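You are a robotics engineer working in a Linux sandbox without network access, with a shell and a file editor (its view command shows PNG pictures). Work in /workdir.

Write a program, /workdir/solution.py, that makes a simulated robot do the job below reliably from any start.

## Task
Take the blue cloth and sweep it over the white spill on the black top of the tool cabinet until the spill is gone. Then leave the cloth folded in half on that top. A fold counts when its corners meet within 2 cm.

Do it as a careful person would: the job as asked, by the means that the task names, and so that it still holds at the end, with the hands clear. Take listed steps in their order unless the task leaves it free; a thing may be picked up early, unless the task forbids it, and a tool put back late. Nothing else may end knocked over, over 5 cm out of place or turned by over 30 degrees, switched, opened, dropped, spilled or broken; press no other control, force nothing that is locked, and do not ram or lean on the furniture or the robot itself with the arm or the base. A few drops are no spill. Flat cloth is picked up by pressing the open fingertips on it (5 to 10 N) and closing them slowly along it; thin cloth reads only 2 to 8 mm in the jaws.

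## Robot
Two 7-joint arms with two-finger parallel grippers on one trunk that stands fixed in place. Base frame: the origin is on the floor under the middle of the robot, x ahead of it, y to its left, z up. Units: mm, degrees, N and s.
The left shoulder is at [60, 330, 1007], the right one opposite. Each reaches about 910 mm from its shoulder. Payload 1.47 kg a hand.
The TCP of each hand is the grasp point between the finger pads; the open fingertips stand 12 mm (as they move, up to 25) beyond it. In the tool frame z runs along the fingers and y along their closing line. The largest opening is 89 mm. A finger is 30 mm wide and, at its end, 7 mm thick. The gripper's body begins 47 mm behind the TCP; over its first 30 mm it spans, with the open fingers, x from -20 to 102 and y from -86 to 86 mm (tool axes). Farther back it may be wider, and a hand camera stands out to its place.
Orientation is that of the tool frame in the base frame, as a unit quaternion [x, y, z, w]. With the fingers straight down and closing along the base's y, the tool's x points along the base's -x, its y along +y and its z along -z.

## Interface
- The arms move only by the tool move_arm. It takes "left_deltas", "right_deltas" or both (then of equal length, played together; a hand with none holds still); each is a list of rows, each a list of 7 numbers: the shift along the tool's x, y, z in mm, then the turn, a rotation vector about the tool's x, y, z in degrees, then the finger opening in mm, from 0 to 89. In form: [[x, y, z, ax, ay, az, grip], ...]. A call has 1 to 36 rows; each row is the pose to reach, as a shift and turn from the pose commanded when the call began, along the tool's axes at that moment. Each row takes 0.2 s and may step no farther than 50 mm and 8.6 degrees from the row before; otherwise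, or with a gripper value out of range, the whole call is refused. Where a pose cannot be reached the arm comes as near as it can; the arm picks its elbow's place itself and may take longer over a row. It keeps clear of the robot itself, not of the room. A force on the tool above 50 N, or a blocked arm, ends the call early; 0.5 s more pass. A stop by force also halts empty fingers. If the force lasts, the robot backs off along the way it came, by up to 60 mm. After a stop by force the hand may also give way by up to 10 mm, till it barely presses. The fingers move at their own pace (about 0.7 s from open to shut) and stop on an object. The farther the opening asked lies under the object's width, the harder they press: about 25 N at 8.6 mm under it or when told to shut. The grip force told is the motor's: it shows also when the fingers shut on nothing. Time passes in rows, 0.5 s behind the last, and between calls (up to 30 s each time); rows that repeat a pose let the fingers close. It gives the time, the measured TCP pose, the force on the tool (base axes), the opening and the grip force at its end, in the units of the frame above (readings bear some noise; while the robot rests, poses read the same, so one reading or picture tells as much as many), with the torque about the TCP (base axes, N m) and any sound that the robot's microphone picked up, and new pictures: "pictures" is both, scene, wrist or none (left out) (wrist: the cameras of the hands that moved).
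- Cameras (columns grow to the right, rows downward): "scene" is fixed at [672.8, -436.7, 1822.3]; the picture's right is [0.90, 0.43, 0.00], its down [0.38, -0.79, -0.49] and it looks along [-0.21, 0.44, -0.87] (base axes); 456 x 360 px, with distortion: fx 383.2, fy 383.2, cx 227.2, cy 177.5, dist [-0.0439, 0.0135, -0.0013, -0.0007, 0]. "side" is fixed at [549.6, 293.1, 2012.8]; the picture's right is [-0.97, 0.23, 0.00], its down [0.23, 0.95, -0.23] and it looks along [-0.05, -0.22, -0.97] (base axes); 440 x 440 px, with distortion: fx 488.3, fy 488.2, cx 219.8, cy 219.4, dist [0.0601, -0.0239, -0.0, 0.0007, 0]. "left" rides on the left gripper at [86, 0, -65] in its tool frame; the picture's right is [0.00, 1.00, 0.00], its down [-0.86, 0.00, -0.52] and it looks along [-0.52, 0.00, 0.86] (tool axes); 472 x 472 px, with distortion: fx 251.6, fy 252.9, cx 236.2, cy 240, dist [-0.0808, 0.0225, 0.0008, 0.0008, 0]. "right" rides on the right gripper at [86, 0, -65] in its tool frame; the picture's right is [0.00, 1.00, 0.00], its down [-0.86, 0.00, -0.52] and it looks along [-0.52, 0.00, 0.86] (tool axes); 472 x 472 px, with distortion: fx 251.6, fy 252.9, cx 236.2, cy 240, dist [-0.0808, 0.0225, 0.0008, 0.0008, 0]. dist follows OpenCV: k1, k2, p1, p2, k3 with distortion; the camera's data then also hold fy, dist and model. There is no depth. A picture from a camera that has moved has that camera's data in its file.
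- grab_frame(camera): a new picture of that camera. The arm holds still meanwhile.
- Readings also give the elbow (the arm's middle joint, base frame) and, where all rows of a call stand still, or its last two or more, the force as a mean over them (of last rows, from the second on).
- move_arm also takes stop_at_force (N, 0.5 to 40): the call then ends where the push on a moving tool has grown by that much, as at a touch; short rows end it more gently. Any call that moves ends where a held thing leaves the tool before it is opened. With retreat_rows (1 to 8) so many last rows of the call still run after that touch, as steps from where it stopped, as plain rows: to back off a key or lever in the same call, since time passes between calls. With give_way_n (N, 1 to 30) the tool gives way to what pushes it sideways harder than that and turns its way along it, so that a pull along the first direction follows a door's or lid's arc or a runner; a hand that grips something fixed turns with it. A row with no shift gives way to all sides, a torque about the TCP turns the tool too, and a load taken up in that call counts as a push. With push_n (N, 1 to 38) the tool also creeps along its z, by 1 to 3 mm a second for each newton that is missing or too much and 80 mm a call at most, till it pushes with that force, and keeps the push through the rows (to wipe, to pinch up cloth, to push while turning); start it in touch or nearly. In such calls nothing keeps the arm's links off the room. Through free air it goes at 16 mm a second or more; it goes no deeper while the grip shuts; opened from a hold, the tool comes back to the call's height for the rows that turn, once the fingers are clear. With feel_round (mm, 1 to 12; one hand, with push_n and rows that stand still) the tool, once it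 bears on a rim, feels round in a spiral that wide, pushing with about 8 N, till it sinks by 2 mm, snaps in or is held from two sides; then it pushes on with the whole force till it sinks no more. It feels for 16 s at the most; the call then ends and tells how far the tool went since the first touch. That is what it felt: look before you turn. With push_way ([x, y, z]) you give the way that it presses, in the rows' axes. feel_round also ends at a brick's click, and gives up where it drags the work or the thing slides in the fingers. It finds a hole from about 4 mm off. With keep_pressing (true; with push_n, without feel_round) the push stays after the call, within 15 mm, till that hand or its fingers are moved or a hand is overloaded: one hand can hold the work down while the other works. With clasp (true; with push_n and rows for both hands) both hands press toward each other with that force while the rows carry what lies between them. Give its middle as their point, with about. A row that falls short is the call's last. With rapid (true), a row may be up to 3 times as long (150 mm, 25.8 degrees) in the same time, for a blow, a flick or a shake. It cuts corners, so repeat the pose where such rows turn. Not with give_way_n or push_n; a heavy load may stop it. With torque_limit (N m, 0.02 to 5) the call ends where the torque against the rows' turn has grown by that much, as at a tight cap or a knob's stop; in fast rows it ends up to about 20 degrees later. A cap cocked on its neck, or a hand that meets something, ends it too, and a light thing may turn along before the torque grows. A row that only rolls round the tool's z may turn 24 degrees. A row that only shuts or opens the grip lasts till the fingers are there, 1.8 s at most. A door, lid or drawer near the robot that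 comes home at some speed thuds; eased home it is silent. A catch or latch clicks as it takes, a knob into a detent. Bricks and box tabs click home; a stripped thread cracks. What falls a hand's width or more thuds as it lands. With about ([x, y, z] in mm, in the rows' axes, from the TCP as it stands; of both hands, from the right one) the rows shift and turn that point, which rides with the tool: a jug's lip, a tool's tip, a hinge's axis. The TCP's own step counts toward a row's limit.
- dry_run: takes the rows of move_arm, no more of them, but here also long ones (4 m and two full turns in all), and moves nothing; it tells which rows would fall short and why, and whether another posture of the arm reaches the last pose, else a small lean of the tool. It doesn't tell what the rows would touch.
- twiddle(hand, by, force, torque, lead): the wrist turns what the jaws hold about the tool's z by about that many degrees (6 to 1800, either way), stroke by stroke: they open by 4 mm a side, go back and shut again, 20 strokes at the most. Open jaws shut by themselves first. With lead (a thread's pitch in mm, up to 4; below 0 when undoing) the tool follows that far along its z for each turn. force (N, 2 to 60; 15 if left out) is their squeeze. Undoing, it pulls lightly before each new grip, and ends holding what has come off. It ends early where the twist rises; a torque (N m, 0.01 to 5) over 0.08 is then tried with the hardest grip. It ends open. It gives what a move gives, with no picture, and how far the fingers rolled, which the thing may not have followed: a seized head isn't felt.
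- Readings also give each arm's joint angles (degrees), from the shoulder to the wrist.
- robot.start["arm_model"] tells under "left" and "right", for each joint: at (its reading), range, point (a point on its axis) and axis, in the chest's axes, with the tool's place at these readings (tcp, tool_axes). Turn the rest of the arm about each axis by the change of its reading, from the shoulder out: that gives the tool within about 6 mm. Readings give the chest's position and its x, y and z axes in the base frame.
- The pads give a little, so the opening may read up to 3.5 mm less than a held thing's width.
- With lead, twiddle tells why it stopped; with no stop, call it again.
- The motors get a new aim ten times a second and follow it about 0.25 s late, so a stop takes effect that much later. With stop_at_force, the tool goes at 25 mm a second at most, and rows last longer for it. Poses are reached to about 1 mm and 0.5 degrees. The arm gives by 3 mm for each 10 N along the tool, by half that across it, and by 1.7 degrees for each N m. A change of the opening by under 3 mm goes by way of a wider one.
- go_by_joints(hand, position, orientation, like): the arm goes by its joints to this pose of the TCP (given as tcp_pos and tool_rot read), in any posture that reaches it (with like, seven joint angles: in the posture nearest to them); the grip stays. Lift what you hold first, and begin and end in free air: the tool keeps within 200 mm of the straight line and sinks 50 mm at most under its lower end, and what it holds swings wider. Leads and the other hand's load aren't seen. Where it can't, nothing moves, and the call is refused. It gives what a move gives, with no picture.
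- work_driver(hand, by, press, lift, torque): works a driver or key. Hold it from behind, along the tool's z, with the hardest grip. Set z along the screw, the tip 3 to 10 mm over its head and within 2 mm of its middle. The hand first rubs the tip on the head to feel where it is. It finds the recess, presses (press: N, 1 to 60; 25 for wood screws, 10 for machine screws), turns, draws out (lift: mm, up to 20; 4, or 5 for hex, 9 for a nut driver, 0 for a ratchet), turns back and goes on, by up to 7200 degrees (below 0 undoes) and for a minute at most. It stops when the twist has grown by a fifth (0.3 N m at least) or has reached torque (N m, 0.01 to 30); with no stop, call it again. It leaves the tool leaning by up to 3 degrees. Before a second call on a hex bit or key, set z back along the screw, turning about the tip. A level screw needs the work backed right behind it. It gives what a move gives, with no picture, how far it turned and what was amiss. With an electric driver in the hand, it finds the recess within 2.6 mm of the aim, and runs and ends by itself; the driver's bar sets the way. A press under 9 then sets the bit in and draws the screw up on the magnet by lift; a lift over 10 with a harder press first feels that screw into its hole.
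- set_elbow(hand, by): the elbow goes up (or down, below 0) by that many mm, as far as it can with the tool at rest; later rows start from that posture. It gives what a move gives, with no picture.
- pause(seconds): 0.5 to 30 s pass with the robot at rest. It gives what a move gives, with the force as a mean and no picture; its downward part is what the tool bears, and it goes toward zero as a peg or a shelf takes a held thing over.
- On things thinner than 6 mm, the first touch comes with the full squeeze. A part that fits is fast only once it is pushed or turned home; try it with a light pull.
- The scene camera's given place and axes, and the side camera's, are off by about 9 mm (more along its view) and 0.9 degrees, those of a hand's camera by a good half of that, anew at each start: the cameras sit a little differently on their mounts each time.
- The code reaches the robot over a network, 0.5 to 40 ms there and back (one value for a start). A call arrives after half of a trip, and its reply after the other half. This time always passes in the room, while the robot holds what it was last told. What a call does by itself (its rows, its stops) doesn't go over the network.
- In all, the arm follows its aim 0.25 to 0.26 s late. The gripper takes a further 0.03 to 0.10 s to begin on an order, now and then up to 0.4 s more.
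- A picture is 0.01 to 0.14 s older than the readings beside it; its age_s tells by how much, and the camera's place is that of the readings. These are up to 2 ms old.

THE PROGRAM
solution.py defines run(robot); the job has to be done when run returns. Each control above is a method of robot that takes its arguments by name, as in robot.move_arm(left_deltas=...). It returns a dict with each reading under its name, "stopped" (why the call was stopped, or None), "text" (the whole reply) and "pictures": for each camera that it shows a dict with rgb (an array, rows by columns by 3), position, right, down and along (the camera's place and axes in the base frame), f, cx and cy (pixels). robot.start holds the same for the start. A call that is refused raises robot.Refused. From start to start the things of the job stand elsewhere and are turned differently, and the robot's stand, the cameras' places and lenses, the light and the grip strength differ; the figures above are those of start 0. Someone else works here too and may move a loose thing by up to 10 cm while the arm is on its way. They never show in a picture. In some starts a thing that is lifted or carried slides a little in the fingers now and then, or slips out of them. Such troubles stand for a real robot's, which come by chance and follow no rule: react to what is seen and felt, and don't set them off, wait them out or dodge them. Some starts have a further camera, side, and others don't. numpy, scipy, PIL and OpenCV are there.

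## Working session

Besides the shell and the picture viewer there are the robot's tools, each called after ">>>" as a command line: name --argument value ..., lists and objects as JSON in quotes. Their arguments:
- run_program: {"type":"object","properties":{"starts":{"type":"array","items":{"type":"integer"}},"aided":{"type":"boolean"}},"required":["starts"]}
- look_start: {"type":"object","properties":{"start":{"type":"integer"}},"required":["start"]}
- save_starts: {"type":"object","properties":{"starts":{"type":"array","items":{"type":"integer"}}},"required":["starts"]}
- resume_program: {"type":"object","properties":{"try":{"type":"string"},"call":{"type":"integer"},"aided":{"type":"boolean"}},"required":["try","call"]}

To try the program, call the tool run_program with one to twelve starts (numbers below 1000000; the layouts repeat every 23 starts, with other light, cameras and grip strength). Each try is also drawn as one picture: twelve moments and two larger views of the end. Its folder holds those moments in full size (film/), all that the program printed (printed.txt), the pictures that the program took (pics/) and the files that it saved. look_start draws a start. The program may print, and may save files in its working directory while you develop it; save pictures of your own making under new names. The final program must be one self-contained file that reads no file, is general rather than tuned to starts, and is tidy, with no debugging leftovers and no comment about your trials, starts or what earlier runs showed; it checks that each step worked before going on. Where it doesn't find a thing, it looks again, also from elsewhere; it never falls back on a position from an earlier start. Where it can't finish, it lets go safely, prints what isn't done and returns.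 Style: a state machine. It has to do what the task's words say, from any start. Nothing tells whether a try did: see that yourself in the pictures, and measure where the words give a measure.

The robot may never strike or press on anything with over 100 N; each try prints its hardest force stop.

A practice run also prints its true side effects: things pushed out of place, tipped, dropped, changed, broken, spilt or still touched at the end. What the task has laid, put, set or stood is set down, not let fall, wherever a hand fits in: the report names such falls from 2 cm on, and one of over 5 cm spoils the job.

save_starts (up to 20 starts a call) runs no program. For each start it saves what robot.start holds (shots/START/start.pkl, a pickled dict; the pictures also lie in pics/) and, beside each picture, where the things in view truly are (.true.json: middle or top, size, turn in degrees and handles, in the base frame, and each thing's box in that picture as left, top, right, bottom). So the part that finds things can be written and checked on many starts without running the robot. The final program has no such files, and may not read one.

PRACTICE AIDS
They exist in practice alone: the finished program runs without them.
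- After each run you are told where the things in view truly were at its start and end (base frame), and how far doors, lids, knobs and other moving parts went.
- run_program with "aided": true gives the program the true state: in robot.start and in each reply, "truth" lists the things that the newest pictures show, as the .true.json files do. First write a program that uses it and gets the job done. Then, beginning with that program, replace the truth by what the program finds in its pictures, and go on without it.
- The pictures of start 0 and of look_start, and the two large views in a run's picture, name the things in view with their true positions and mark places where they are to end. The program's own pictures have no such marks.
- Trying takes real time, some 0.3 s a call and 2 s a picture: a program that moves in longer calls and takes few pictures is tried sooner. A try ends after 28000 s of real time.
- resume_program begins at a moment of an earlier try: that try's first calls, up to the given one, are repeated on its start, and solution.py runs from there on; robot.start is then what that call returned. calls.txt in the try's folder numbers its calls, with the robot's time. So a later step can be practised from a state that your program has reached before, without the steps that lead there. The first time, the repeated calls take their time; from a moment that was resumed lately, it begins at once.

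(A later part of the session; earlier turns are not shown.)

```bash
cd /workdir && wc -l dev/p1_vision.py dev/p2_arms.py dev/p3_job.py && cat dev/p1_vision.py
```

```text
  364 dev/p1_vision.py
  214 dev/p2_arms.py
  411 dev/p3_job.py
  989 total
"""Wipe the white spill off the cabinet's top with the blue cloth, then fold the cloth in half.

Lengths are in mm and angles in degrees, in the robot's base frame.
"""
from collections import Counter
from enum import Enum, auto
from itertools import combinations, permutations

import cv2
import numpy as np
from scipy.optimize import least_squares
from scipy.spatial import cKDTree
from scipy.spatial.transform import Rotation

HANDS = ("left", "right")
SIDE = {"left": 1.0, "right": -1.0}
FORWARD = np.array([1.0, 0.0])

# The hand
TIP = 25.0                          # the shut fingertips stand this far beyond the TCP
GAUGE_GRIP = 80.0                   # opening at which the hand camera is set by its fingertips
FINGER_MARK = (15.0, 44.4, 16.3)    # tool-frame point that the camera then sees as a finger's end
LEAST_APART = 110.0                 # of two hands side by side
HELD_WIDTH = 1.5                    # shut fingers that read more than this hold cloth

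# The work
CLOTH_HEIGHT = 3.0                  # of a flat cloth's outline over the top
CLOTH_THICKNESS = 3.5               # under a light touch
PRESS = 7.0                         # N, to pinch and to wipe
HOVER = 70.0                        # fingertip height for a last look before touching
WIPE_GRIP = 36.0
EDGE_GRIP = 34.0
BITE = 23.0                         # how much of an edge goes between the fingers
INSET = 42.0                        # from a corner along the edge to the fingers' middle
EDGE_LEAD = 26.0                    # a released edge unrolls this far beyond the fingers
LAY_HEIGHT = 17.0                   # fingertip height at which cloth is let go
FOLD_LEAN = 12.0
FOLD_ARC = [(0.05, 0.16), (0.17, 0.34), (0.36, 0.47), (0.51, 0.39), (0.61, 0.27)]   # ahead and up, in cloth sides
FOLD_BULGE = 4.0                    # a true fold looks this much wider than half the cloth
CORNER_GAP = 20.0                   # the most that the corners of a fold may lie apart

# The map: one cell for each mm, rows along x and columns along y
MAP_ORIGIN = np.array([100.0, -750.0])
MAP_SHAPE = (1000, 1500)
UNSEEN, BARE, CLOTH, WHITE, OTHER = range(5)


class Trouble(Exception):
    """A step did not do what it was meant to."""


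# ---------------------------------------------------------------- geometry

def unit(vector):
    return vector / max(np.linalg.norm(vector), 1e-9)


def heading(angle):
    return np.array([np.cos(np.radians(angle)), np.sin(np.radians(angle))])


def bearing(vector):
    return float(np.degrees(np.arctan2(vector[1], vector[0])))


def left_of(vector):
    return np.array([-vector[1], vector[0]])


def turned(points, angle):
    return np.asarray(points) @ np.array([heading(angle), left_of(heading(angle))])


def wrap(angle, period=360.0):
    return (angle + period / 2) % period - period / 2


def at_height(xy, z):
    xy = np.asarray(xy, float)
    return np.concatenate([xy, np.full(xy.shape[:-1] + (1,), z)], axis=-1)


# ---------------------------------------------------------------- masks and maps

def depth_in(mask):
    """For each cell, its distance to the nearest cell outside the mask."""
    return np.minimum(cv2.distanceTransform(mask.astype(np.uint8), cv2.DIST_L2, 5), 1000.0)


def distance_to(mask):
    """For each cell, its distance to the mask; negative inside it."""
    return depth_in(~mask) - depth_in(mask)


def grown(mask, by):
    return depth_in(~mask) <= by


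def shrunk(mask, by):
    return depth_in(mask) > by


def blobs(mask, least):
    """The connected parts of a mask that have at least so many cells, largest first."""
    _, index, stats, _ = cv2.connectedComponentsWithStats(mask.astype(np.uint8), connectivity=4)
    areas = stats[1:, cv2.CC_STAT_AREA]
    return [index == k + 1 for k in np.argsort(-areas)[:40] if areas[k] >= least]


def border(mask):
    """The (column, row) cells along the outside of a blob."""
    contours, _ = cv2.findContours(mask.astype(np.uint8), cv2.RETR_EXTERNAL, cv2.CHAIN_APPROX_NONE)
    return max(contours, key=len)[:, 0].astype(float)


def places(mask):
    return np.argwhere(mask) + MAP_ORIGIN


def read(layer, xy):
    cell = np.clip(np.rint(np.asarray(xy) - MAP_ORIGIN).astype(int), 0, np.array(MAP_SHAPE) - 1)
    return layer[cell[..., 0], cell[..., 1]]


def filled(polygon):
    cells = np.clip(np.rint(polygon - MAP_ORIGIN), -9999, 9999).astype(np.int32)
    return cv2.fillPoly(np.zeros(MAP_SHAPE, np.uint8), [cells[:, ::-1].copy()], 1) > 0


# ---------------------------------------------------------------- seeing

class View:
    """A hand camera's picture, with each pixel labelled."""

    def __init__(self, picture, opening, mount):
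        self.picture = picture
        self.lens = np.array([[picture["f"], 0, picture["cx"]],
                              [0, picture.get("fy", picture["f"]), picture["cy"]], [0, 0, 1]], float)
        self.dist = np.array(picture.get("dist", np.zeros(5)), float)
        self.set_mount(mount)
        self.labels = self.classify(picture["rgb"])
        cv2.fillPoly(self.labels, [self.gripper_outline(opening)], UNSEEN)

    def set_mount(self, mount):
        """Apply a turn (radians) and a shift of the camera on its mount, both in its own axes."""
        axes = np.array([self.picture[name] for name in ("right", "down", "along")], float)
        self.axes = Rotation.from_rotvec(mount[:3]).as_matrix() @ axes
        self.origin = np.array(self.picture["position"], float) + mount[3:] @ axes

    @staticmethod
    def is_blue(rgb):
        red, green, blue = np.moveaxis(rgb.astype(np.float32), -1, 0)
        return (green - red > 32) & (blue - red > 45) & (blue > green) & (green > 62) & (red < 0.8 * blue)

    @classmethod
    def classify(cls, rgb):
        rgb = cv2.GaussianBlur(np.asarray(rgb, np.float32), (0, 0), 0.6)
        high, low = rgb.max(axis=2), rgb.min(axis=2)
        grey = high - low < 17 + 0.2 * high
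        speck = cv2.morphologyEx(low, cv2.MORPH_TOPHAT, np.ones((15, 15), np.uint8)) > 50
        labels = np.full(high.shape, OTHER, np.uint8)
        labels[grey] = BARE
        labels[grey & ((low > 125) | speck)] = WHITE
        labels[cls.is_blue(rgb)] = CLOTH
        return labels

    def to_pixels(self, slopes):
        return np.asarray(slopes) * np.diag(self.lens)[:2] + self.lens[:2, 2]

    def gripper_outline(self, opening):
        half = [(0.2 + opening / 190, 0.06), (0.42 + opening / 150, 0.53), (3, 0.53), (3, 3)]
        return self.to_pixels(half + [(-x, y) for x, y in half[::-1]]).astype(np.int32)

    def pixels(self, points):
        x, y, z = np.moveaxis((points - self.origin) @ self.axes.T, -1, 0)
        x, y = x / np.maximum(z, 1.0), y / np.maximum(z, 1.0)
        k1, k2, p1, p2, k3 = self.dist
        r2 = np.minimum(x * x + y * y, 4.0)
        radial = 1 + r2 * (k1 + r2 * (k2 + r2 * k3))
        return self.to_pixels(np.stack([x * radial + 2 * p1 * x * y + p2 * (r2 + 2 * x * x),
                                        y * radial + 2 * p2 * x * y + p1 * (r2 + 2 * y * y)], axis=-1))

    def on_plane(self, pixels, z):
        slopes = cv2.undistortPoints(np.asarray(pixels, float).reshape(-1, 1, 2), self.lens, self.dist)[:, 0]
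        rays = at_height(slopes, 1.0) @ self.axes
        return self.origin[:2] + rays[:, :2] * (z - self.origin[2]) / np.minimum(rays[:, 2:], -0.05)

    def labels_at(self, xy, z):
        column, row = np.rint(self.pixels(at_height(xy, z))).astype(int).T
        rows, columns = self.labels.shape
        inside = (column >= 0) & (column < columns) & (row >= 0) & (row < rows)
        return np.where(inside, self.labels[row % rows, column % columns], UNSEEN)

    def dark(self):
        return (self.labels == BARE) & (np.max(self.picture["rgb"], axis=2) < 105)

    def cloth_blob(self):
        """The largest broad blue patch that has black around it, or None."""
        for blob in blobs(grown(shrunk(self.labels == CLOTH, 6), 6), 400):
            ring = grown(blob, 9) & ~grown(blob, 4) & (self.labels != UNSEEN)
            if ring.any() and self.dark()[ring].mean() > 0.55:
                return blob
        return None

    def black_around(self, blob):
        """The surface that a patch lies on, as far as it keeps its tint and darkness, together with the patch."""
        rgb = cv2.GaussianBlur(np.asarray(self.picture["rgb"], np.float32), (0, 0), 1.0)
        near, surface = grown(blob, 10) & ~blob, blob
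        black = np.median(rgb[near & self.dark()], axis=0) + 1
        level = rgb.sum(axis=2) / black.sum()
        tint = np.ptp(rgb - level[..., None] * black, axis=2)
        alike = (tint < 12) & (level < 2 + 10 / black.mean()) & (self.labels != UNSEEN)
        for part in blobs(shrunk(alike, 3), 50):
            if (part & near).sum() > 0.05 * near.sum():
                surface = surface | grown(part, 3)
        return surface

    def finger_marks(self):
        """The pixels of both fingers' ends as they stand out against the cloth, or None."""
        zoom, marks = 4, []
        for window in ([(-0.75, 0.0), (-0.1, 0.36)], [(0.1, 0.0), (0.75, 0.36)]):
            (left, top), (right, bottom) = self.to_pixels(window).astype(int)
            patch = np.asarray(self.picture["rgb"], np.float32)[top:bottom, left:right]
            blue = self.is_blue(cv2.resize(cv2.GaussianBlur(patch, (0, 0), 0.6), None, fx=zoom, fy=zoom))
            before = np.cumsum(blue, axis=1)
            fingers = blobs(~blue & (before > 0) & (before < before[:, -1:]), 150 * zoom ** 2)
            if not fingers:
                return None
            end = np.argmax(fingers[0].sum(axis=1) > 6 * zoom)
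            column = np.nonzero(fingers[0][end:end + 6 * zoom])[1].mean()
            marks.append(np.array([column + 0.5, end]) / zoom - 0.5 + (left, top))
        return np.array(marks)


def stereo_height(views, patches):
    """The height of the level plane on which two views of one patch agree best."""
    outlines = [np.argwhere(patch)[::7, ::-1] for patch in patches]

    def agreement(z):
        shares = []
        for first, second in ((0, 1), (1, 0)):
            labels = views[second].labels_at(views[first].on_plane(outlines[first], z), z)
            shares.append((labels == CLOTH).sum() / max((labels != UNSEEN).sum(), 0.4 * len(labels)))
        return np.mean(shares)

    heights = min(view.origin[2] for view in views) - np.arange(150.0, 900.0, 2.0)
    scores = np.array([agreement(z) for z in heights])
    if scores.max() < 0.8:
        raise Trouble("the two hand cameras do not agree on the cloth")
    return float(heights[scores > scores.max() - 0.03].mean()) - CLOTH_HEIGHT


def find_top(views, z=None):
    """The height and the map mask of the black top that the cloth lies on."""
    patches = [view.cloth_blob() for view in views]
    if any(patch is None for patch in patches):
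        raise Trouble("no blue cloth on a black top is in view")
    if z is None:
        z = stereo_height(views, patches)
    points = np.vstack([view.on_plane(np.argwhere(view.black_around(patch))[:, ::-1], z)
                        for view, patch in zip(views, patches)])[::3]

    def extent(angle):
        return np.percentile(turned(points, -angle), [0.1, 99.9], axis=0)

    angle = min(np.arange(-45.0, 45.0, 0.5), key=lambda a: np.prod(np.diff(extent(a), axis=0)))
    (x0, y0), (x1, y1) = extent(angle)
    return z, filled(turned([(x0, y0), (x1, y0), (x1, y1), (x0, y1)], angle))


class Cloth:
    """The cloth's outline on the top."""

    def __init__(self, mask):
        self.mask = mask
        self.points = places(mask)
        self.area = len(self.points)
        self.centre = self.points.mean(axis=0)
        self.outline = border(mask)[:, ::-1] + MAP_ORIGIN
        self.hull = cv2.approxPolyDP(cv2.convexHull(self.outline.astype(np.float32)), 1.0, True)[:, 0].astype(float)
        self.corners = self.widest_quadrangle()
        edges = np.roll(self.corners, -1, axis=0) - self.corners
        self.sides = np.linalg.norm(edges, axis=1)
        self.angle = bearing(sum(np.linalg.norm(edge) * heading(4 * bearing(edge)) for edge in edges)) / 4

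    def widest_quadrangle(self):
        """Four outline points: near left, near right, far right and far left."""
        hull = np.vstack([self.hull, (self.hull[0] + self.hull[-1]) / 2])
        quad = np.array(max(combinations(hull, 4), key=lambda q: cv2.contourArea(np.array(q, np.float32))))
        return np.array(sorted(quad, key=lambda corner: (bearing(corner - quad.mean(axis=0)) - 90) % 360))

    def corner_angle(self, corner, radius=16.0):
        return 360.0 * (np.linalg.norm(self.points - corner, axis=1) < radius).sum() / (np.pi * radius ** 2)

    def sound_edge(self, length):
        """The ends of the side that looks most like a whole edge, the far one if in doubt; clockwise."""
        def flaws(ends):
            first, second = ends
            outward = left_of(unit(second - first))
            beyond = ((self.hull - first) @ outward).max()
            blunt = sum(max(self.corner_angle(end) - 120, 0) for end in ends)
            return abs(np.linalg.norm(second - first) - length) + beyond + 0.5 * blunt + 0.15 * abs(bearing(outward))

        return min(permutations(self.hull, 2), key=flaws)

    def inner_point(self, wish, depth):
        """The point nearest to the wished one that has so much cloth all around it, if any has."""
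        depths = read(depth_in(self.mask), self.points)
        deep = self.points[depths >= min(depth, depths.max() - 2)]
        return deep[np.argmin(np.linalg.norm(deep - wish, axis=1))]


class Scene:
    """What some views show of the top, as maps."""

    def __init__(self, views, z, top):
        self.top = top
        cells = places(top)
        seen = np.array([view.labels_at(cells, z + CLOTH_HEIGHT) for view in views])
        slant = np.array([np.linalg.norm(cells - view.origin[:2], axis=1) / (view.origin[2] - z) for view in views])
        best = np.argmin(slant + 100 * (seen > CLOTH) + 200 * (seen == UNSEEN), axis=0)
        self.layers = np.zeros((len(views),) + MAP_SHAPE, np.uint8)
        self.layers[:, top] = seen
        self.labels = np.zeros(MAP_SHAPE, np.uint8)
        self.labels[top] = seen[best, np.arange(len(cells))]

    def cloth(self):
        blue = self.labels == CLOTH
        parts = blobs(blue & (shrunk(self.top, 14) | grown(shrunk(blue, 9), 15)), 1500)
        if not parts:
            raise Trouble("the cloth is not in view")
        return Cloth(parts[0])

    def spill(self):
        """White patches that lie flat: in no view does colour adjoin them or the top show in their place."""
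        spill = np.zeros(MAP_SHAPE, bool)
        surely_bare = np.any([shrunk(layer == BARE, 12) for layer in self.layers], axis=0)
        marked = shrunk(self.top, 15) & np.array([(layer > CLOTH) & ~grown(shrunk(layer == CLOTH, 2), 7)
                                                  for layer in self.layers])
        for group in blobs(grown(marked.any(axis=0), 7), 8):
            patch = group & marked.any(axis=0)
            white = (self.layers[group & marked] == WHITE).mean() > 0.9
            if patch.sum() >= 8 and white and surely_bare[patch].mean() < 0.1:
                spill |= patch
        return spill

    def things(self, spill):
        """Where other things stand, and where those of them stand that are not plainly flat."""
        fringe = grown(spill, 8) | grown(self.labels == CLOTH, 4)
        things = grown(shrunk((self.labels > CLOTH) & ~fringe, 4), 4)
        covered = (self.layers > CLOTH).any(axis=0)
        looming = shrunk(covered & (self.layers <= CLOTH).any(axis=0), 15) | ~shrunk(self.top, 3)
        tall = np.zeros(MAP_SHAPE, bool)
        for blob in blobs(grown(shrunk(covered, 8), 8), 100):
            if (blob & looming).any() and (blob & shrunk(self.top, 30)).any():
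                tall |= blob & things
        return things, tall

    def differs_from(self, cloth, tolerance):
        """Whether the cloth is seen to lie elsewhere than it did."""
        distance = distance_to(cloth.mask)
        gone = np.isin(self.labels, (BARE, WHITE)) & (distance < -tolerance)
        come = (self.labels == CLOTH) & (distance > tolerance) & shrunk(self.top, 25)
        return gone.sum() + come.sum() > 200
```

```bash
cd /workdir && cat dev/p2_arms.py
```

```text
# ---------------------------------------------------------------- moving

def pose(xy, z, yaw, grip, lean=(0.0, 0.0)):
    """A hand's pose: where its fingertips are, its yaw, how far it points toward x and y, its opening."""
    return np.array([xy[0], xy[1], z, yaw, lean[0], lean[1], grip], float)


def changed(base, shift=(0.0, 0.0), rise=0.0, turn=0.0, grip=None):
    return pose(base[:2] + shift, base[2] + rise, base[3] + turn, base[6] if grip is None else grip, base[4:6])


def edge_yaw(hand, ahead=FORWARD):
    """The yaw at which the fingers close along the way ahead, with the camera on the outer side."""
    return bearing(ahead) - 90.0 * SIDE[hand]


def abreast(middle, z, ahead, apart, grip=0.0, lean=0.0):
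    """Poses for both hands side by side."""
    return {hand: pose(middle + SIDE[hand] * apart / 2 * left_of(ahead), z, edge_yaw(hand, ahead), grip, lean * ahead)
            for hand in HANDS}


def through(*stations):
    """Each hand's list of poses, from stations that each give a pose for both."""
    return {hand: [station[hand] for station in stations] for hand in HANDS}


def tilt(lean):
    return Rotation.from_rotvec([lean[1], -lean[0], 0.0], degrees=True)


def attitude(of_pose):
    return tilt(of_pose[4:6]) * Rotation.from_euler("yz", [180.0, of_pose[3]], degrees=True)


def tcp(of_pose):
    return of_pose[:3] - attitude(of_pose).apply([0.0, 0.0, TIP])


class Arms:
    """Moves the hands through poses and knows how far they reach."""

    def __init__(self, robot):
        self.robot = robot
        self.reading = robot.start
        self.grip = {hand: min(self.width(hand), 89.0) for hand in HANDS}
        self.first_yaw = {hand: self.pose(hand)[3] for hand in HANDS}
        self.shoulder, self.roll_sense = {}, {}
        for hand in HANDS:
            model = robot.start["arm_model"][hand]
            shoulder, elbow, wrist, flange = np.array(model["point"], float)[[0, 3, 4, 6]]
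            tool_axis = unit(np.array(model["tcp"]) - flange)
            to_tcp = np.array(model["tcp"]) - wrist
            self.shoulder[hand] = shoulder + robot.start["chest position"]
            self.roll_sense[hand] = np.sign(tool_axis @ model["axis"][6])
            self.arm_length = np.linalg.norm(elbow - shoulder) + np.linalg.norm(wrist - elbow)
            self.hand_length = to_tcp @ tool_axis + TIP
            self.wrist_offset = np.linalg.norm(np.cross(to_tcp, tool_axis))

    def width(self, hand):
        return float(self.reading[hand + "_gripper_width"])

    def holding(self):
        """The hands that are shut on cloth."""
        return [hand for hand in HANDS if self.grip[hand] == 0 and self.width(hand) > HELD_WIDTH]

    def tool_point(self, hand, point):
        rotation = Rotation.from_quat(self.reading[hand + "_tool_rot"])
        return rotation.apply(point) + np.array(self.reading[hand + "_tcp_pos"], float)

    def pose(self, hand):
        rotation = Rotation.from_quat(self.reading[hand + "_tool_rot"])
        pointing = rotation.apply([0.0, 0.0, 1.0])
        lean = unit(pointing[:2]) * np.degrees(np.arctan2(np.linalg.norm(pointing[:2]), -pointing[2]))
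        yaw = bearing((tilt(lean).inv() * rotation).apply([-1.0, 0.0, 0.0]))
        tip = self.tool_point(hand, [0.0, 0.0, TIP])
        return pose(tip, tip[2], yaw, self.grip[hand], lean)

    def spare_reach(self, hand, xy, z, lean=(0.0, 0.0)):
        pointing = tilt(lean).apply([0.0, 0.0, -1.0])
        span = at_height(xy, z) - self.hand_length * pointing - self.shoulder[hand]
        across = np.linalg.norm(np.cross(span, pointing), axis=-1) - self.wrist_offset
        return self.arm_length - 10.0 - np.hypot(span @ pointing, across)

    def within_reach(self, hand, target):
        """The pose, leaning away from the shoulder as far as the arm needs to reach it."""
        leans = target[4:6] + np.outer(np.arange(0, 31, 2), unit(target[:2] - self.shoulder[hand][:2]))
        lean = next((lean for lean in leans if self.spare_reach(hand, target[:2], target[2], lean) > 4), leans[-1])
        return pose(target[:2], target[2], target[3], target[6], lean)

    def rows(self, paths, step, least_rows):
        rows = {hand: [self.pose(hand)] for hand in paths}
        for targets in zip(*paths.values()):
            legs = np.array([self.within_reach(hand, target) - rows[hand][-1] for hand, target in zip(paths, targets)])
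            legs[:, 3] = wrap(legs[:, 3])
            count = int(np.ceil(max(least_rows, np.linalg.norm(legs[:, :3], axis=1).max() / step,
                                    np.linalg.norm(legs[:, 3:6], axis=1).max() / 7.0)))
            for hand, leg in zip(paths, legs):
                rows[hand] += list(rows[hand][-1] + np.outer(np.arange(1, count + 1) / count, leg))
        return {hand: rows[hand][1:] for hand in paths}

    def delta(self, hand, target):
        now = self.pose(hand)
        into_tool = attitude(now).inv()
        turn = (into_tool * attitude(target)).as_rotvec(degrees=True)
        grip = np.clip(np.round(target[6], 2), 0.0, 89.0)
        return [float(value) for value in (*into_tool.apply(tcp(target) - tcp(now)), *turn, grip)]

    def attempt(self, paths, step=40.0, least_rows=1, **options):
        """Move each hand through its list of poses; tell why the move stopped, if it did."""
        rows = self.rows(paths, step, least_rows)
        for first in range(0, max(map(len, rows.values())), 36):
            deltas = {hand: [self.delta(hand, row) for row in rows[hand][first:first + 36]] for hand in paths}
            self.reading = self.robot.move_arm(**{hand + "_deltas": deltas[hand] for hand in paths}, **options)
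            self.grip.update({hand: deltas[hand][-1][6] for hand in paths})
            if self.reading["stopped"]:
                return self.reading["stopped"]
        return None

    def move(self, paths, **options):
        """Move each hand through its list of poses, and check that it arrives."""
        stopped = self.attempt(paths, **options)
        if stopped:
            raise Trouble(stopped)
        for hand, path in paths.items():
            if np.linalg.norm(self.pose(hand)[:3] - path[-1][:3]) > 15:
                raise Trouble(f"the {hand} hand did not get to its place")

    def nudge(self, hands, shift=(0.0, 0.0), rise=0.0, grip=None, **options):
        self.move({hand: [changed(self.pose(hand), shift, rise, grip=grip)] for hand in hands}, **options)

    def settle(self, hand, target):
        """Go to a pose in free air by the joints, in a posture like the one that the arm began in."""
        like = list(self.robot.start[hand + "_joint angles"])
        like[6] = wrap(like[6] + self.roll_sense[hand] * (self.first_yaw[hand] - target[3]))
        self.reading = self.robot.go_by_joints(hand=hand, position=tcp(target).tolist(),
                                               orientation=attitude(target).as_quat().tolist(),
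                                               like=[float(angle) for angle in like])
        if self.reading["stopped"] or abs(wrap(self.pose(hand)[3] - target[3])) > 10:
            raise Trouble(f"the {hand} hand did not turn all the way")


# ---------------------------------------------------------------- planning

class Room:
    """How much room the cloth and the hands have on the top. Below zero means too little."""

    def __init__(self, scene, spill, arms, z):
        things, tall = scene.things(spill)
        self.arms, self.z = arms, z
        self.to_obstacle = distance_to(things | ~scene.top)
        self.to_tall = distance_to(tall)
        cells = places(scene.top)
        self.spots = cells[(cells % 4 == 0).all(axis=1)]

    def for_cloth(self, xy, shape):
        return np.min([read(self.to_obstacle, xy + offset) for offset in shape], axis=0)

    def for_hand(self, hand, xy, yaw, lean=(0.0, 0.0)):
        """Room for the gripper, its camera and the forearm, or the reach to spare if that is less."""
        xy = np.asarray(xy, float)
        back = self.arms.shoulder[hand][:2] - xy
        back /= np.linalg.norm(back, axis=-1, keepdims=True)
        discs = [(xy, 72), (xy - 110 * heading(yaw), 40), (xy + 90 * back, 60), (xy + 180 * back, 60)]
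        clear = [read(self.to_tall, centre) - radius for centre, radius in discs]
        return np.min(clear + [self.arms.spare_reach(hand, xy, self.z + 25, lean)], axis=0)

    def for_edge(self, middle, ahead, length, lean=0.0):
        """Room for both hands to hold an edge that lies across the way ahead."""
        return np.min([self.for_hand(hand, middle + SIDE[hand] * (length / 2 - INSET) * left_of(ahead),
                                     edge_yaw(hand, ahead), lean * ahead) for hand in HANDS], axis=0)

    def for_fold(self, middle, angle, size):
        """Room to fold a flat cloth that lies there, from its near edge to its far one."""
        ahead = heading(angle)
        corners = turned(size / 2 * np.array([(-1, 1), (-1, -1), (1, -1), (1, 1)]), angle)
        return np.min([self.for_cloth(middle, corners) - 18,
                       self.for_edge(middle - size / 2 * ahead, ahead, size),
                       self.for_edge(middle + (size / 2 - EDGE_LEAD) * ahead, ahead, size, FOLD_LEAN)], axis=0)

    def roomiest(self, rooms, penalty=0.0):
        """The spot with the most room; of those that have plenty, the one nearest to the robot."""
        return self.spots[np.argmax(np.minimum(rooms, 16.0) - 0.01 * np.abs(self.spots).sum(axis=1) - penalty)]

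    def folding_spot(self, size, keep_off):
        """The best place for the middle of the cloth, off the given mask if that can be."""
        covers = cv2.dilate(keep_off.astype(np.uint8), np.ones((int(size) + 40,) * 2, np.uint8))
        return self.roomiest(self.for_fold(self.spots, 0.0, size), 20.0 * read(covers, self.spots))

    def lifting_spot(self, shape, size):
        """The best place for the middle of the far edge of a cloth that has this shape around it."""
        return self.roomiest(np.minimum(self.for_cloth(self.spots, shape), self.for_edge(self.spots, FORWARD, size)))

    def strokes(self, hand, cloth, hold, spill, margin):
        """A way for the hand from its hold to and fro over the spill, and by how much it misses its aim."""
        wet = places(spill)
        along = unit(wet.mean(axis=0) - cloth.centre)
        low, high = np.percentile(turned(wet, -bearing(along)), [0, 100], axis=0)
        middle, spread = (low[1] + high[1]) / 2, max((high[1] - low[1]) / 2 - 14, 8.0)
        lanes = sorted(np.linspace(-spread, spread, 2 * int(np.ceil(spread / 24)) + 1), key=abs)
        turns = [(end, middle + lane) for lane in lanes for end in (low[0] - 20, high[0] + 5, low[0] - 20)]
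        turns = np.vstack([hold, turned(turns, bearing(along))])
        aim = np.vstack([np.linspace(a, b, int(np.linalg.norm(b - a) // 12) + 2)[1:] for a, b in zip(turns, turns[1:])])
        shape = np.vstack([cloth.outline[::25], cloth.corners, cloth.points[::2500]]) - hold
        allowed = self.spots[(self.for_cloth(self.spots, shape) > margin) & (self.for_hand(hand, self.spots, 0) > 0)]
        if len(allowed) == 0 or self.for_hand(hand, hold, 0) < 0:
            return None, np.inf
        misses, nearest = cKDTree(allowed).query(aim)
        way = np.where(misses[:, None] < 3, aim, allowed[nearest])
        if np.linalg.norm(np.diff(np.vstack([hold, way]), axis=0), axis=1).max() > 60:
            return None, np.inf
        return way, misses.mean()
```

```bash
cd /workdir && cat dev/p3_job.py
```

```text
# ---------------------------------------------------------------- the job

class State(Enum):
    FIND = auto()       # find the top and the cloth
    GAUGE = auto()      # feel the top's height and set the hand cameras
    SURVEY = auto()     # look at the whole top and decide what is next
    TAKE = auto()       # pinch the cloth for wiping
    WIPE = auto()       # sweep it over the spill and lay it out again
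    PLACE = auto()      # slide it to where there is room to fold it
    INSPECT = auto()    # look at it closely: is it flat, folded or neither?
    FOLD = auto()       # carry the near corners over to the far ones
    TURN = auto()       # slide a rumpled cloth until a whole edge of it can be taken
    SPREAD = auto()     # lift it by that edge and lay it out flat
    END = auto()


class Job:
    VISITS = {State.FIND: 8, State.GAUGE: 8, State.SURVEY: 40, State.TAKE: 8, State.WIPE: 8, State.PLACE: 14,
              State.INSPECT: 20, State.FOLD: 8, State.TURN: 18, State.SPREAD: 8}
    OUTLOOKS = [(430, 40, 22), (400, -70, 22), (400, 110, 22), (390, 40, 8)]    # x, y and forward lean

    def __init__(self, robot):
        self.robot = robot
        self.arms = Arms(robot)
        self.visits = Counter()
        self.mounts = {}
        self.z = self.top = self.room = self.cloth = self.size = self.wiping = None
        self.gauged = self.wiped = self.clean = self.folded = False
        self.spill = np.zeros(MAP_SHAPE, bool)
        self.spill_site = np.zeros(MAP_SHAPE, bool)
        self.way_down = []

    def run(self):
        state = State.FIND
        while state is not State.END and self.may_try(state):
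            self.visits[state] += 1
            try:
                state = getattr(self, state.name.lower())()
            except (Trouble, self.robot.Refused) as trouble:
                print(f"{state.name}: {trouble}")
                self.let_go()
                state = State.SURVEY if self.gauged else State.FIND
        if state is not State.END:
            self.let_go()
        if self.clean and self.folded:
            print("Done: the spill is gone and the cloth lies folded in half.")
        if not self.clean:
            print("Not done: the spill is not seen to be gone.")
        if not self.folded:
            print("Not done: the cloth is not seen to lie folded in half.")

    def may_try(self, state):
        return self.visits[state] < self.VISITS[state]

    # ------------------------------------------------------------ states

    def find(self):
        views = self.look_over(self.OUTLOOKS[(self.visits[State.FIND] - 1) % len(self.OUTLOOKS)])
        self.z, self.top = find_top(views)
        self.take_stock(Scene(views, self.z, self.top))
        return State.GAUGE

    def gauge(self):
        spot = self.cloth.inner_point(self.cloth.centre - (20, 0), 80)
        for hand in sorted(HANDS, key=lambda h: -self.arms.spare_reach(h, spot, self.z)):
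            if hand in self.mounts or self.arms.spare_reach(hand, spot, self.z) < -70:
                continue
            self.approach(hand, spot, 0, GAUGE_GRIP, tolerance=35)
            if not self.gauged:
                self.touch({hand: pose(spot, self.z, 0, GAUGE_GRIP)}, 45)
                self.z = self.arms.tool_point(hand, [0, 0, FINGER_MARK[2]])[2] - CLOTH_THICKNESS
            self.arms.move({hand: [pose(spot, self.z + 25, 0, GAUGE_GRIP)]})
            self.set_camera(hand)
            self.gauged = True
            self.withdraw([hand])
        if not self.gauged:
            raise Trouble("the cloth is out of reach")
        return State.SURVEY

    def survey(self):
        before = self.cloth
        scene = self.search()
        self.spill_site |= self.spill
        site = scene.labels[self.spill_site]
        self.clean = not self.spill.any() and (self.clean or (self.wiped and (site == BARE).mean() > 0.97))
        self.folded = self.folded and not scene.differs_from(before, 20)
        if self.spill.any() and self.may_try(State.TAKE):
            return State.TAKE
        if self.folded:
            return State.END
        if not self.clean and (site == CLOTH).any():
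            return State.PLACE
        if not self.lies_open():
            return State.INSPECT if self.corner_gap() < 2 * CORNER_GAP else State.TURN
        if not self.lies_handy():
            return State.PLACE
        return State.GAUGE if len(self.mounts) < 2 and self.may_try(State.GAUGE) else State.INSPECT

    def take(self):
        toward = unit(places(self.spill).mean(axis=0) - self.cloth.centre)
        hold = self.cloth.inner_point(self.cloth.centre + 0.3 * self.size * toward, 42)
        margin, tolerance = (3, 15) if self.visits[State.TAKE] == 1 else (-8, 50)
        plans = {hand: self.room.strokes(hand, self.cloth, hold, self.spill, margin) for hand in HANDS}
        hand = min(HANDS, key=lambda h: plans[h][1])
        way, miss = plans[hand]
        if miss > tolerance:
            return State.PLACE
        self.folded = False
        self.approach(hand, hold, 0, WIPE_GRIP)
        self.touch({hand: pose(hold, self.z, 0, WIPE_GRIP)})
        self.check_cloth(hand, 20)
        self.pinch([hand])
        self.wiping = hand, way, hold - self.cloth.centre
        return State.WIPE

    def wipe(self):
        hand, way, off_centre = self.wiping
        start = self.arms.pose(hand)
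        rest = self.folding_spot() + off_centre
        if self.room.for_hand(hand, rest, 0) < 0:
            rest = start[:2]
        self.wiped = True
        self.carry({hand: [pose(xy, start[2], 0, 0) for xy in (*way, rest)]}, push_n=PRESS)
        self.arms.nudge([hand], grip=WIPE_GRIP + 10, least_rows=8, push_n=PRESS)
        self.withdraw([hand])
        return State.SURVEY

    def place(self):
        self.slide(self.cloth.corners.mean(axis=0), self.folding_spot(), -self.cloth.angle)
        return State.SURVEY

    def inspect(self):
        self.face_edge()
        above = abreast(self.cloth.corners.mean(axis=0), self.z + 170, FORWARD, 160, lean=FOLD_LEAN)
        self.arms.move(through(above), least_rows=4)
        self.cloth = Scene([self.view(hand) for hand in HANDS], self.z, self.top).cloth()
        self.folded = self.corner_gap() < CORNER_GAP
        if self.folded:
            return State.SURVEY
        if not self.lies_open() or max(map(self.cloth.corner_angle, self.cloth.corners)) > 135:
            return State.TURN
        return State.FOLD if self.lies_handy(4) else State.SURVEY

    def fold(self):
        corners, length = self.cloth.corners, self.cloth.sides[1::2].min()
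        start, ahead, apart = self.take_edge(corners[0], corners[1])
        arc = [abreast(start + along * length * ahead, self.z + up * length, ahead, apart,
                       lean=FOLD_LEAN * along / FOLD_ARC[-1][0]) for along, up in FOLD_ARC]
        self.way_down = arc[::-1] + [abreast(start + 10 * ahead, self.z + LAY_HEIGHT, ahead, apart)]
        self.carry(through(*arc))

        far = self.sight_corners(ahead, corners[3], corners[2], 45)
        ahead = left_of(unit(far["right"] - far["left"]))
        end = (far["left"] + far["right"]) / 2 - EDGE_LEAD * ahead
        landing = through(abreast(end - 4 * ahead, self.z + LAY_HEIGHT + 15, ahead, apart, lean=FOLD_LEAN),
                          abreast(end, self.z + LAY_HEIGHT, ahead, apart, lean=FOLD_LEAN))
        self.carry(landing, least_rows=2)

        # A crease that lies short of the middle shows that the edge would fall short by twice as much.
        crease = self.sight_corners(-ahead, *(far[hand] - self.size / 2 * ahead for hand in HANDS), 35)
        short = {hand: 2 * (far[hand] - crease[hand]) @ ahead - self.size for hand in HANDS}
        if max(short.values()) > 9:
            self.carry({hand: [changed(target, np.clip(short[hand] - 2, 0, 25) * ahead) for target in landing[hand]]
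                        for hand in HANDS}, least_rows=2)
        self.release_edge(HANDS, ahead)
        return State.INSPECT

    def turn(self):
        left, right = self.cloth.sound_edge(self.size)
        middle, ahead = (left + right) / 2, left_of(unit(right - left))
        if abs(bearing(ahead)) < 12 and self.room.for_edge(middle, ahead, self.size) > -8:
            return State.SPREAD
        if abs(bearing(ahead)) > 110:
            self.slide(self.cloth.centre, self.folding_spot(), -bearing(ahead) / 2)
        else:
            shape = turned(self.cloth.outline[::25] - middle, -bearing(ahead))
            self.slide(middle, self.room.lifting_spot(shape, self.size), -bearing(ahead))
        self.search()
        return State.TURN

    def spread(self):
        start, ahead, apart = self.take_edge(*self.cloth.sound_edge(self.size))
        end = self.folding_spot() - (self.size / 2 - EDGE_LEAD) * FORWARD
        run = self.size - EDGE_LEAD - LAY_HEIGHT
        self.way_down = [abreast(end + share * run * FORWARD, self.z + LAY_HEIGHT + share * run, FORWARD, apart)
                         for share in (1.0, 0.66, 0.33, 0.0)]
        self.carry(through(abreast(start - 15 * ahead, self.z + run / 2, ahead, apart),
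                           abreast(end + (run + 8) * FORWARD, self.z + self.size, FORWARD, apart), *self.way_down))
        self.release_edge(HANDS, -FORWARD)
        self.withdraw(HANDS)
        return State.SURVEY

    # ------------------------------------------------------------ looking

    def view(self, hand):
        picture = self.robot.grab_frame(camera=hand)["pictures"][hand]
        return View(picture, self.arms.width(hand), self.mounts.get(hand, np.zeros(6)))

    def set_camera(self, hand):
        """Work out how the hand's camera sits on its mount from where it sees the fingertips."""
        view = self.view(hand)
        seen = view.finger_marks()
        if seen is None:
            raise Trouble(f"the {hand} fingertips do not stand out against the cloth")
        x, y, z = FINGER_MARK
        y += (self.arms.width(hand) - GAUGE_GRIP) / 2
        marks = self.arms.tool_point(hand, [[x, -y, z], [x, y, z]])
        usual = np.array([np.radians(0.35)] * 3 + [4.0] * 3)

        def misfit(scaled):
            view.set_mount(scaled * usual)
            return np.concatenate([(view.pixels(marks) - seen).ravel() / 0.5, scaled])

        fit = least_squares(misfit, np.zeros(6))
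        if np.abs(fit.fun).max() > 7:
            raise Trouble(f"the {hand} camera does not see its fingertips where they can be")
        self.mounts[hand] = fit.x * usual

    def look_over(self, outlook):
        x, y, lean = outlook
        self.face({hand: 0 for hand in HANDS})
        self.arms.move({hand: [pose((x, y + 150 * SIDE[hand]), self.arms.shoulder[hand][2] + 290, 0, 0, (lean, 0))]
                        for hand in HANDS}, least_rows=4)
        return [self.view(hand) for hand in HANDS]

    def search(self):
        """Look over the top, from elsewhere too if the cloth or a spill yet to be wiped is not seen."""
        for outlook in self.OUTLOOKS:
            views = self.look_over(outlook)
            try:
                if self.size is None:
                    _, self.top = find_top(views, self.z)
                scene = Scene(views, self.z, self.top)
                self.take_stock(scene)
            except Trouble as trouble:
                print(f"Looking from elsewhere: {trouble}")
                continue
            if self.size is None:
                self.size = float(np.median(self.cloth.sides))
            if self.spill.any() or self.spill_site.any():
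                return scene
        raise Trouble("the cloth or the spill is not to be seen")

    def take_stock(self, scene):
        self.cloth = scene.cloth()
        self.spill = scene.spill()
        if self.wiped:
            self.spill = (self.spill & grown(self.spill_site, 60)) | (self.spill_site & (scene.labels == WHITE))
        self.room = Room(scene, self.spill, self.arms, self.z)

    def check_cloth(self, hand, tolerance):
        if Scene([self.view(hand)], self.z, self.top).differs_from(self.cloth, tolerance):
            raise Trouble("the cloth no longer lies where it was seen")

    def sight_corners(self, outward, left, right, tolerance):
        """Both corners on the cloth's side that faces that way, each as the hand over it sees it."""
        corners = {}
        for hand, expected in zip(HANDS, (left, right)):
            outline = Scene([self.view(hand)], self.z, self.top).cloth().outline
            out = outline @ unit(outward + SIDE[hand] * unit(left - right))
            corners[hand] = outline[out > out.max() - 1].mean(axis=0)
            if np.linalg.norm(corners[hand] - expected) > tolerance:
                raise Trouble(f"the corner under the {hand} hand is not where it should be")
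        return corners

    # ------------------------------------------------------------ judging

    def folding_spot(self):
        return self.room.folding_spot(self.size, self.spill_site & (not self.clean))

    def lies_handy(self, leeway=0.0):
        room = self.room.for_fold(self.cloth.corners.mean(axis=0), self.cloth.angle, self.size)
        return abs(self.cloth.angle) < 8 + leeway and room > -2 * leeway

    def lies_open(self):
        return self.cloth.area > 0.88 * self.size ** 2 and self.cloth.sides.min() > 0.85 * self.size

    def corner_gap(self):
        """How far apart the corners of a folded cloth lie, judged by how its outline differs from a true half."""
        cloth = self.cloth
        widths, lengths = sorted((cloth.sides[0::2], cloth.sides[1::2]), key=sum)
        if abs(cloth.area / (widths.mean() * lengths.mean()) - 1) > 0.12:
            return np.inf
        along = 2 * np.abs(widths - self.size / 2 - FOLD_BULGE).max()
        across = max(lengths.max() - self.size, 0.94 * self.size - lengths.min(), 0.0)
        return float(np.hypot(along, across))

    # ------------------------------------------------------------ handling

    def parked(self, hand, yaw=None):
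        yaw = self.arms.pose(hand)[3] if yaw is None else yaw
        return pose((330, 210 * SIDE[hand]), self.arms.shoulder[hand][2] + 230, yaw, self.arms.grip[hand])

    def park(self, yaws):
        """Bring both hands clear of the cabinet, and give them these yaws there."""
        self.arms.attempt({hand: [self.parked(hand)] for hand in HANDS})
        for hand, yaw in yaws.items():
            self.arms.settle(hand, self.parked(hand, yaw))

    def face(self, yaws):
        if any(abs(wrap(self.arms.pose(hand)[3] - yaw)) > 30 for hand, yaw in yaws.items()):
            self.park(yaws)

    def face_edge(self):
        self.face({hand: edge_yaw(hand) for hand in HANDS})

    def approach(self, hand, xy, yaw, grip, tolerance=18):
        """Bring one hand over a place on the cloth, and make sure that the cloth is still there."""
        other = HANDS[1 - HANDS.index(hand)]
        self.face({hand: 0})
        self.arms.move({other: [self.parked(other)]})
        self.arms.move({hand: [pose(xy, self.z + HOVER, yaw, grip)]})
        self.check_cloth(hand, tolerance)

    def touch(self, poses, leeway=14):
        """Lower the hands on to these poses, whose height may be off by the leeway."""
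        self.arms.move({hand: [changed(target, rise=leeway + 16)] for hand, target in poses.items()}, step=25)
        stopped = self.arms.attempt({hand: [changed(target, rise=-leeway)] for hand, target in poses.items()},
                                    step=4, stop_at_force=3.5)
        if not stopped or any(self.arms.pose(hand)[2] > poses[hand][2] + leeway + 10 for hand in poses):
            raise Trouble("the fingertips did not meet the cloth where it was expected")

    def pinch(self, hands):
        self.arms.nudge(hands, least_rows=3, push_n=PRESS)
        self.arms.nudge(hands, grip=0, least_rows=8, push_n=PRESS)
        if not set(hands) <= set(self.arms.holding()):
            raise Trouble("the fingers shut on nothing")

    def carry(self, paths, **options):
        self.arms.move(paths, step=16, **options)
        if not set(paths) <= set(self.arms.holding()):
            raise Trouble("the cloth slipped out of the fingers")

    def slide(self, point, goal, turn):
        """Press on the cloth and slide it, so that this point of it comes to the goal, turned by so much."""
        hold = self.cloth.inner_point(self.cloth.centre, 45)
        end = goal + turned(hold - point, turn)
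        grip = np.clip(2 * read(depth_in(self.cloth.mask), hold) - 40, 20, 75)
        yaws = {"left": max(0, -turn), "right": min(0, -turn)}
        rooms = {hand: min(self.room.for_hand(hand, hold, yaw), self.room.for_hand(hand, end, yaw + turn))
                 for hand, yaw in yaws.items()}
        hand = max(HANDS, key=rooms.get)
        if rooms[hand] < 0:
            raise Trouble("no hand has room to slide the cloth")
        self.folded = False
        self.approach(hand, hold, yaws[hand], grip, tolerance=30)
        self.touch({hand: pose(hold, self.z, yaws[hand], grip)})
        self.arms.nudge([hand], least_rows=3, push_n=PRESS)
        self.arms.move({hand: [changed(self.arms.pose(hand), end - hold, turn=turn)]},
                       step=10, least_rows=4, push_n=PRESS)
        self.withdraw([hand])

    def take_edge(self, left, right):
        """Pinch the edge between two corners with both hands; give their middle, the way ahead and their distance."""
        def astride(left, right, z):
            ahead, apart = left_of(unit(right - left)), np.linalg.norm(right - left) - 2 * INSET
            middle = (left + right) / 2
            inward = ahead * np.sign((self.cloth.centre - middle) @ ahead)
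            middle = middle + (BITE - EDGE_GRIP / 2) * inward
            return abreast(middle, z, ahead, max(apart, LEAST_APART), EDGE_GRIP), inward

        self.face_edge()
        self.arms.move(through(astride(left, right, self.z + 130)[0]))
        above, inward = astride(left, right, self.z + 45)
        self.arms.move(through(above))
        corners = self.sight_corners(-inward, left, right, 25)
        self.touch(astride(corners["left"], corners["right"], self.z)[0])
        self.pinch(HANDS)
        left, right = (self.arms.pose(hand)[:2] for hand in HANDS)
        return (left + right) / 2, left_of(unit(right - left)), np.linalg.norm(right - left)

    def release_edge(self, hands, onward):
        """Open so that the finger over the cloth stays put while the other frees the edge."""
        self.way_down = []
        self.arms.nudge(hands, 15 * onward, grip=30, least_rows=5)
        self.arms.attempt({hand: [changed(self.arms.pose(hand), 5 * onward, 40)] for hand in hands}, step=12)

    def withdraw(self, hands):
        """Lift the empty hands off the cloth, which may end the first move early, and draw them back."""
        self.arms.attempt({hand: [changed(self.arms.pose(hand), rise=20)] for hand in hands}, step=10)
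        paths = {}
        for hand in hands:
            now = self.arms.pose(hand)
            back = 50 * unit(self.arms.shoulder[hand][:2] - now[:2])
            paths[hand] = [changed(now, rise=25), changed(now, back, 100)]
        self.arms.move(paths, step=30)

    def let_go(self):
        """Lay a carried edge out toward the robot, then open the hands and take them away."""
        way_down, self.way_down = self.way_down, []
        try:
            holding = self.arms.holding()
            if holding and way_down:
                x = self.arms.pose(holding[0])[0]
                nearer = [station for station in way_down[:-1] if station[holding[0]][0] < x]
                self.arms.attempt(through(*nearer, way_down[-1]), step=16)
                self.release_edge(HANDS, -FORWARD)
            low = [hand for hand in HANDS if self.z is not None and self.arms.pose(hand)[2] < self.z + 100]
            if low:
                self.arms.attempt({hand: [changed(self.arms.pose(hand), grip=max(self.arms.grip[hand], WIPE_GRIP))]
                                   for hand in low}, least_rows=5)
                self.withdraw(low)
            self.park({hand: 0 for hand in HANDS})
        except (Trouble, self.robot.Refused) as trouble:
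            print(f"Letting go: {trouble}")


def run(robot):
    Job(robot).run()
```

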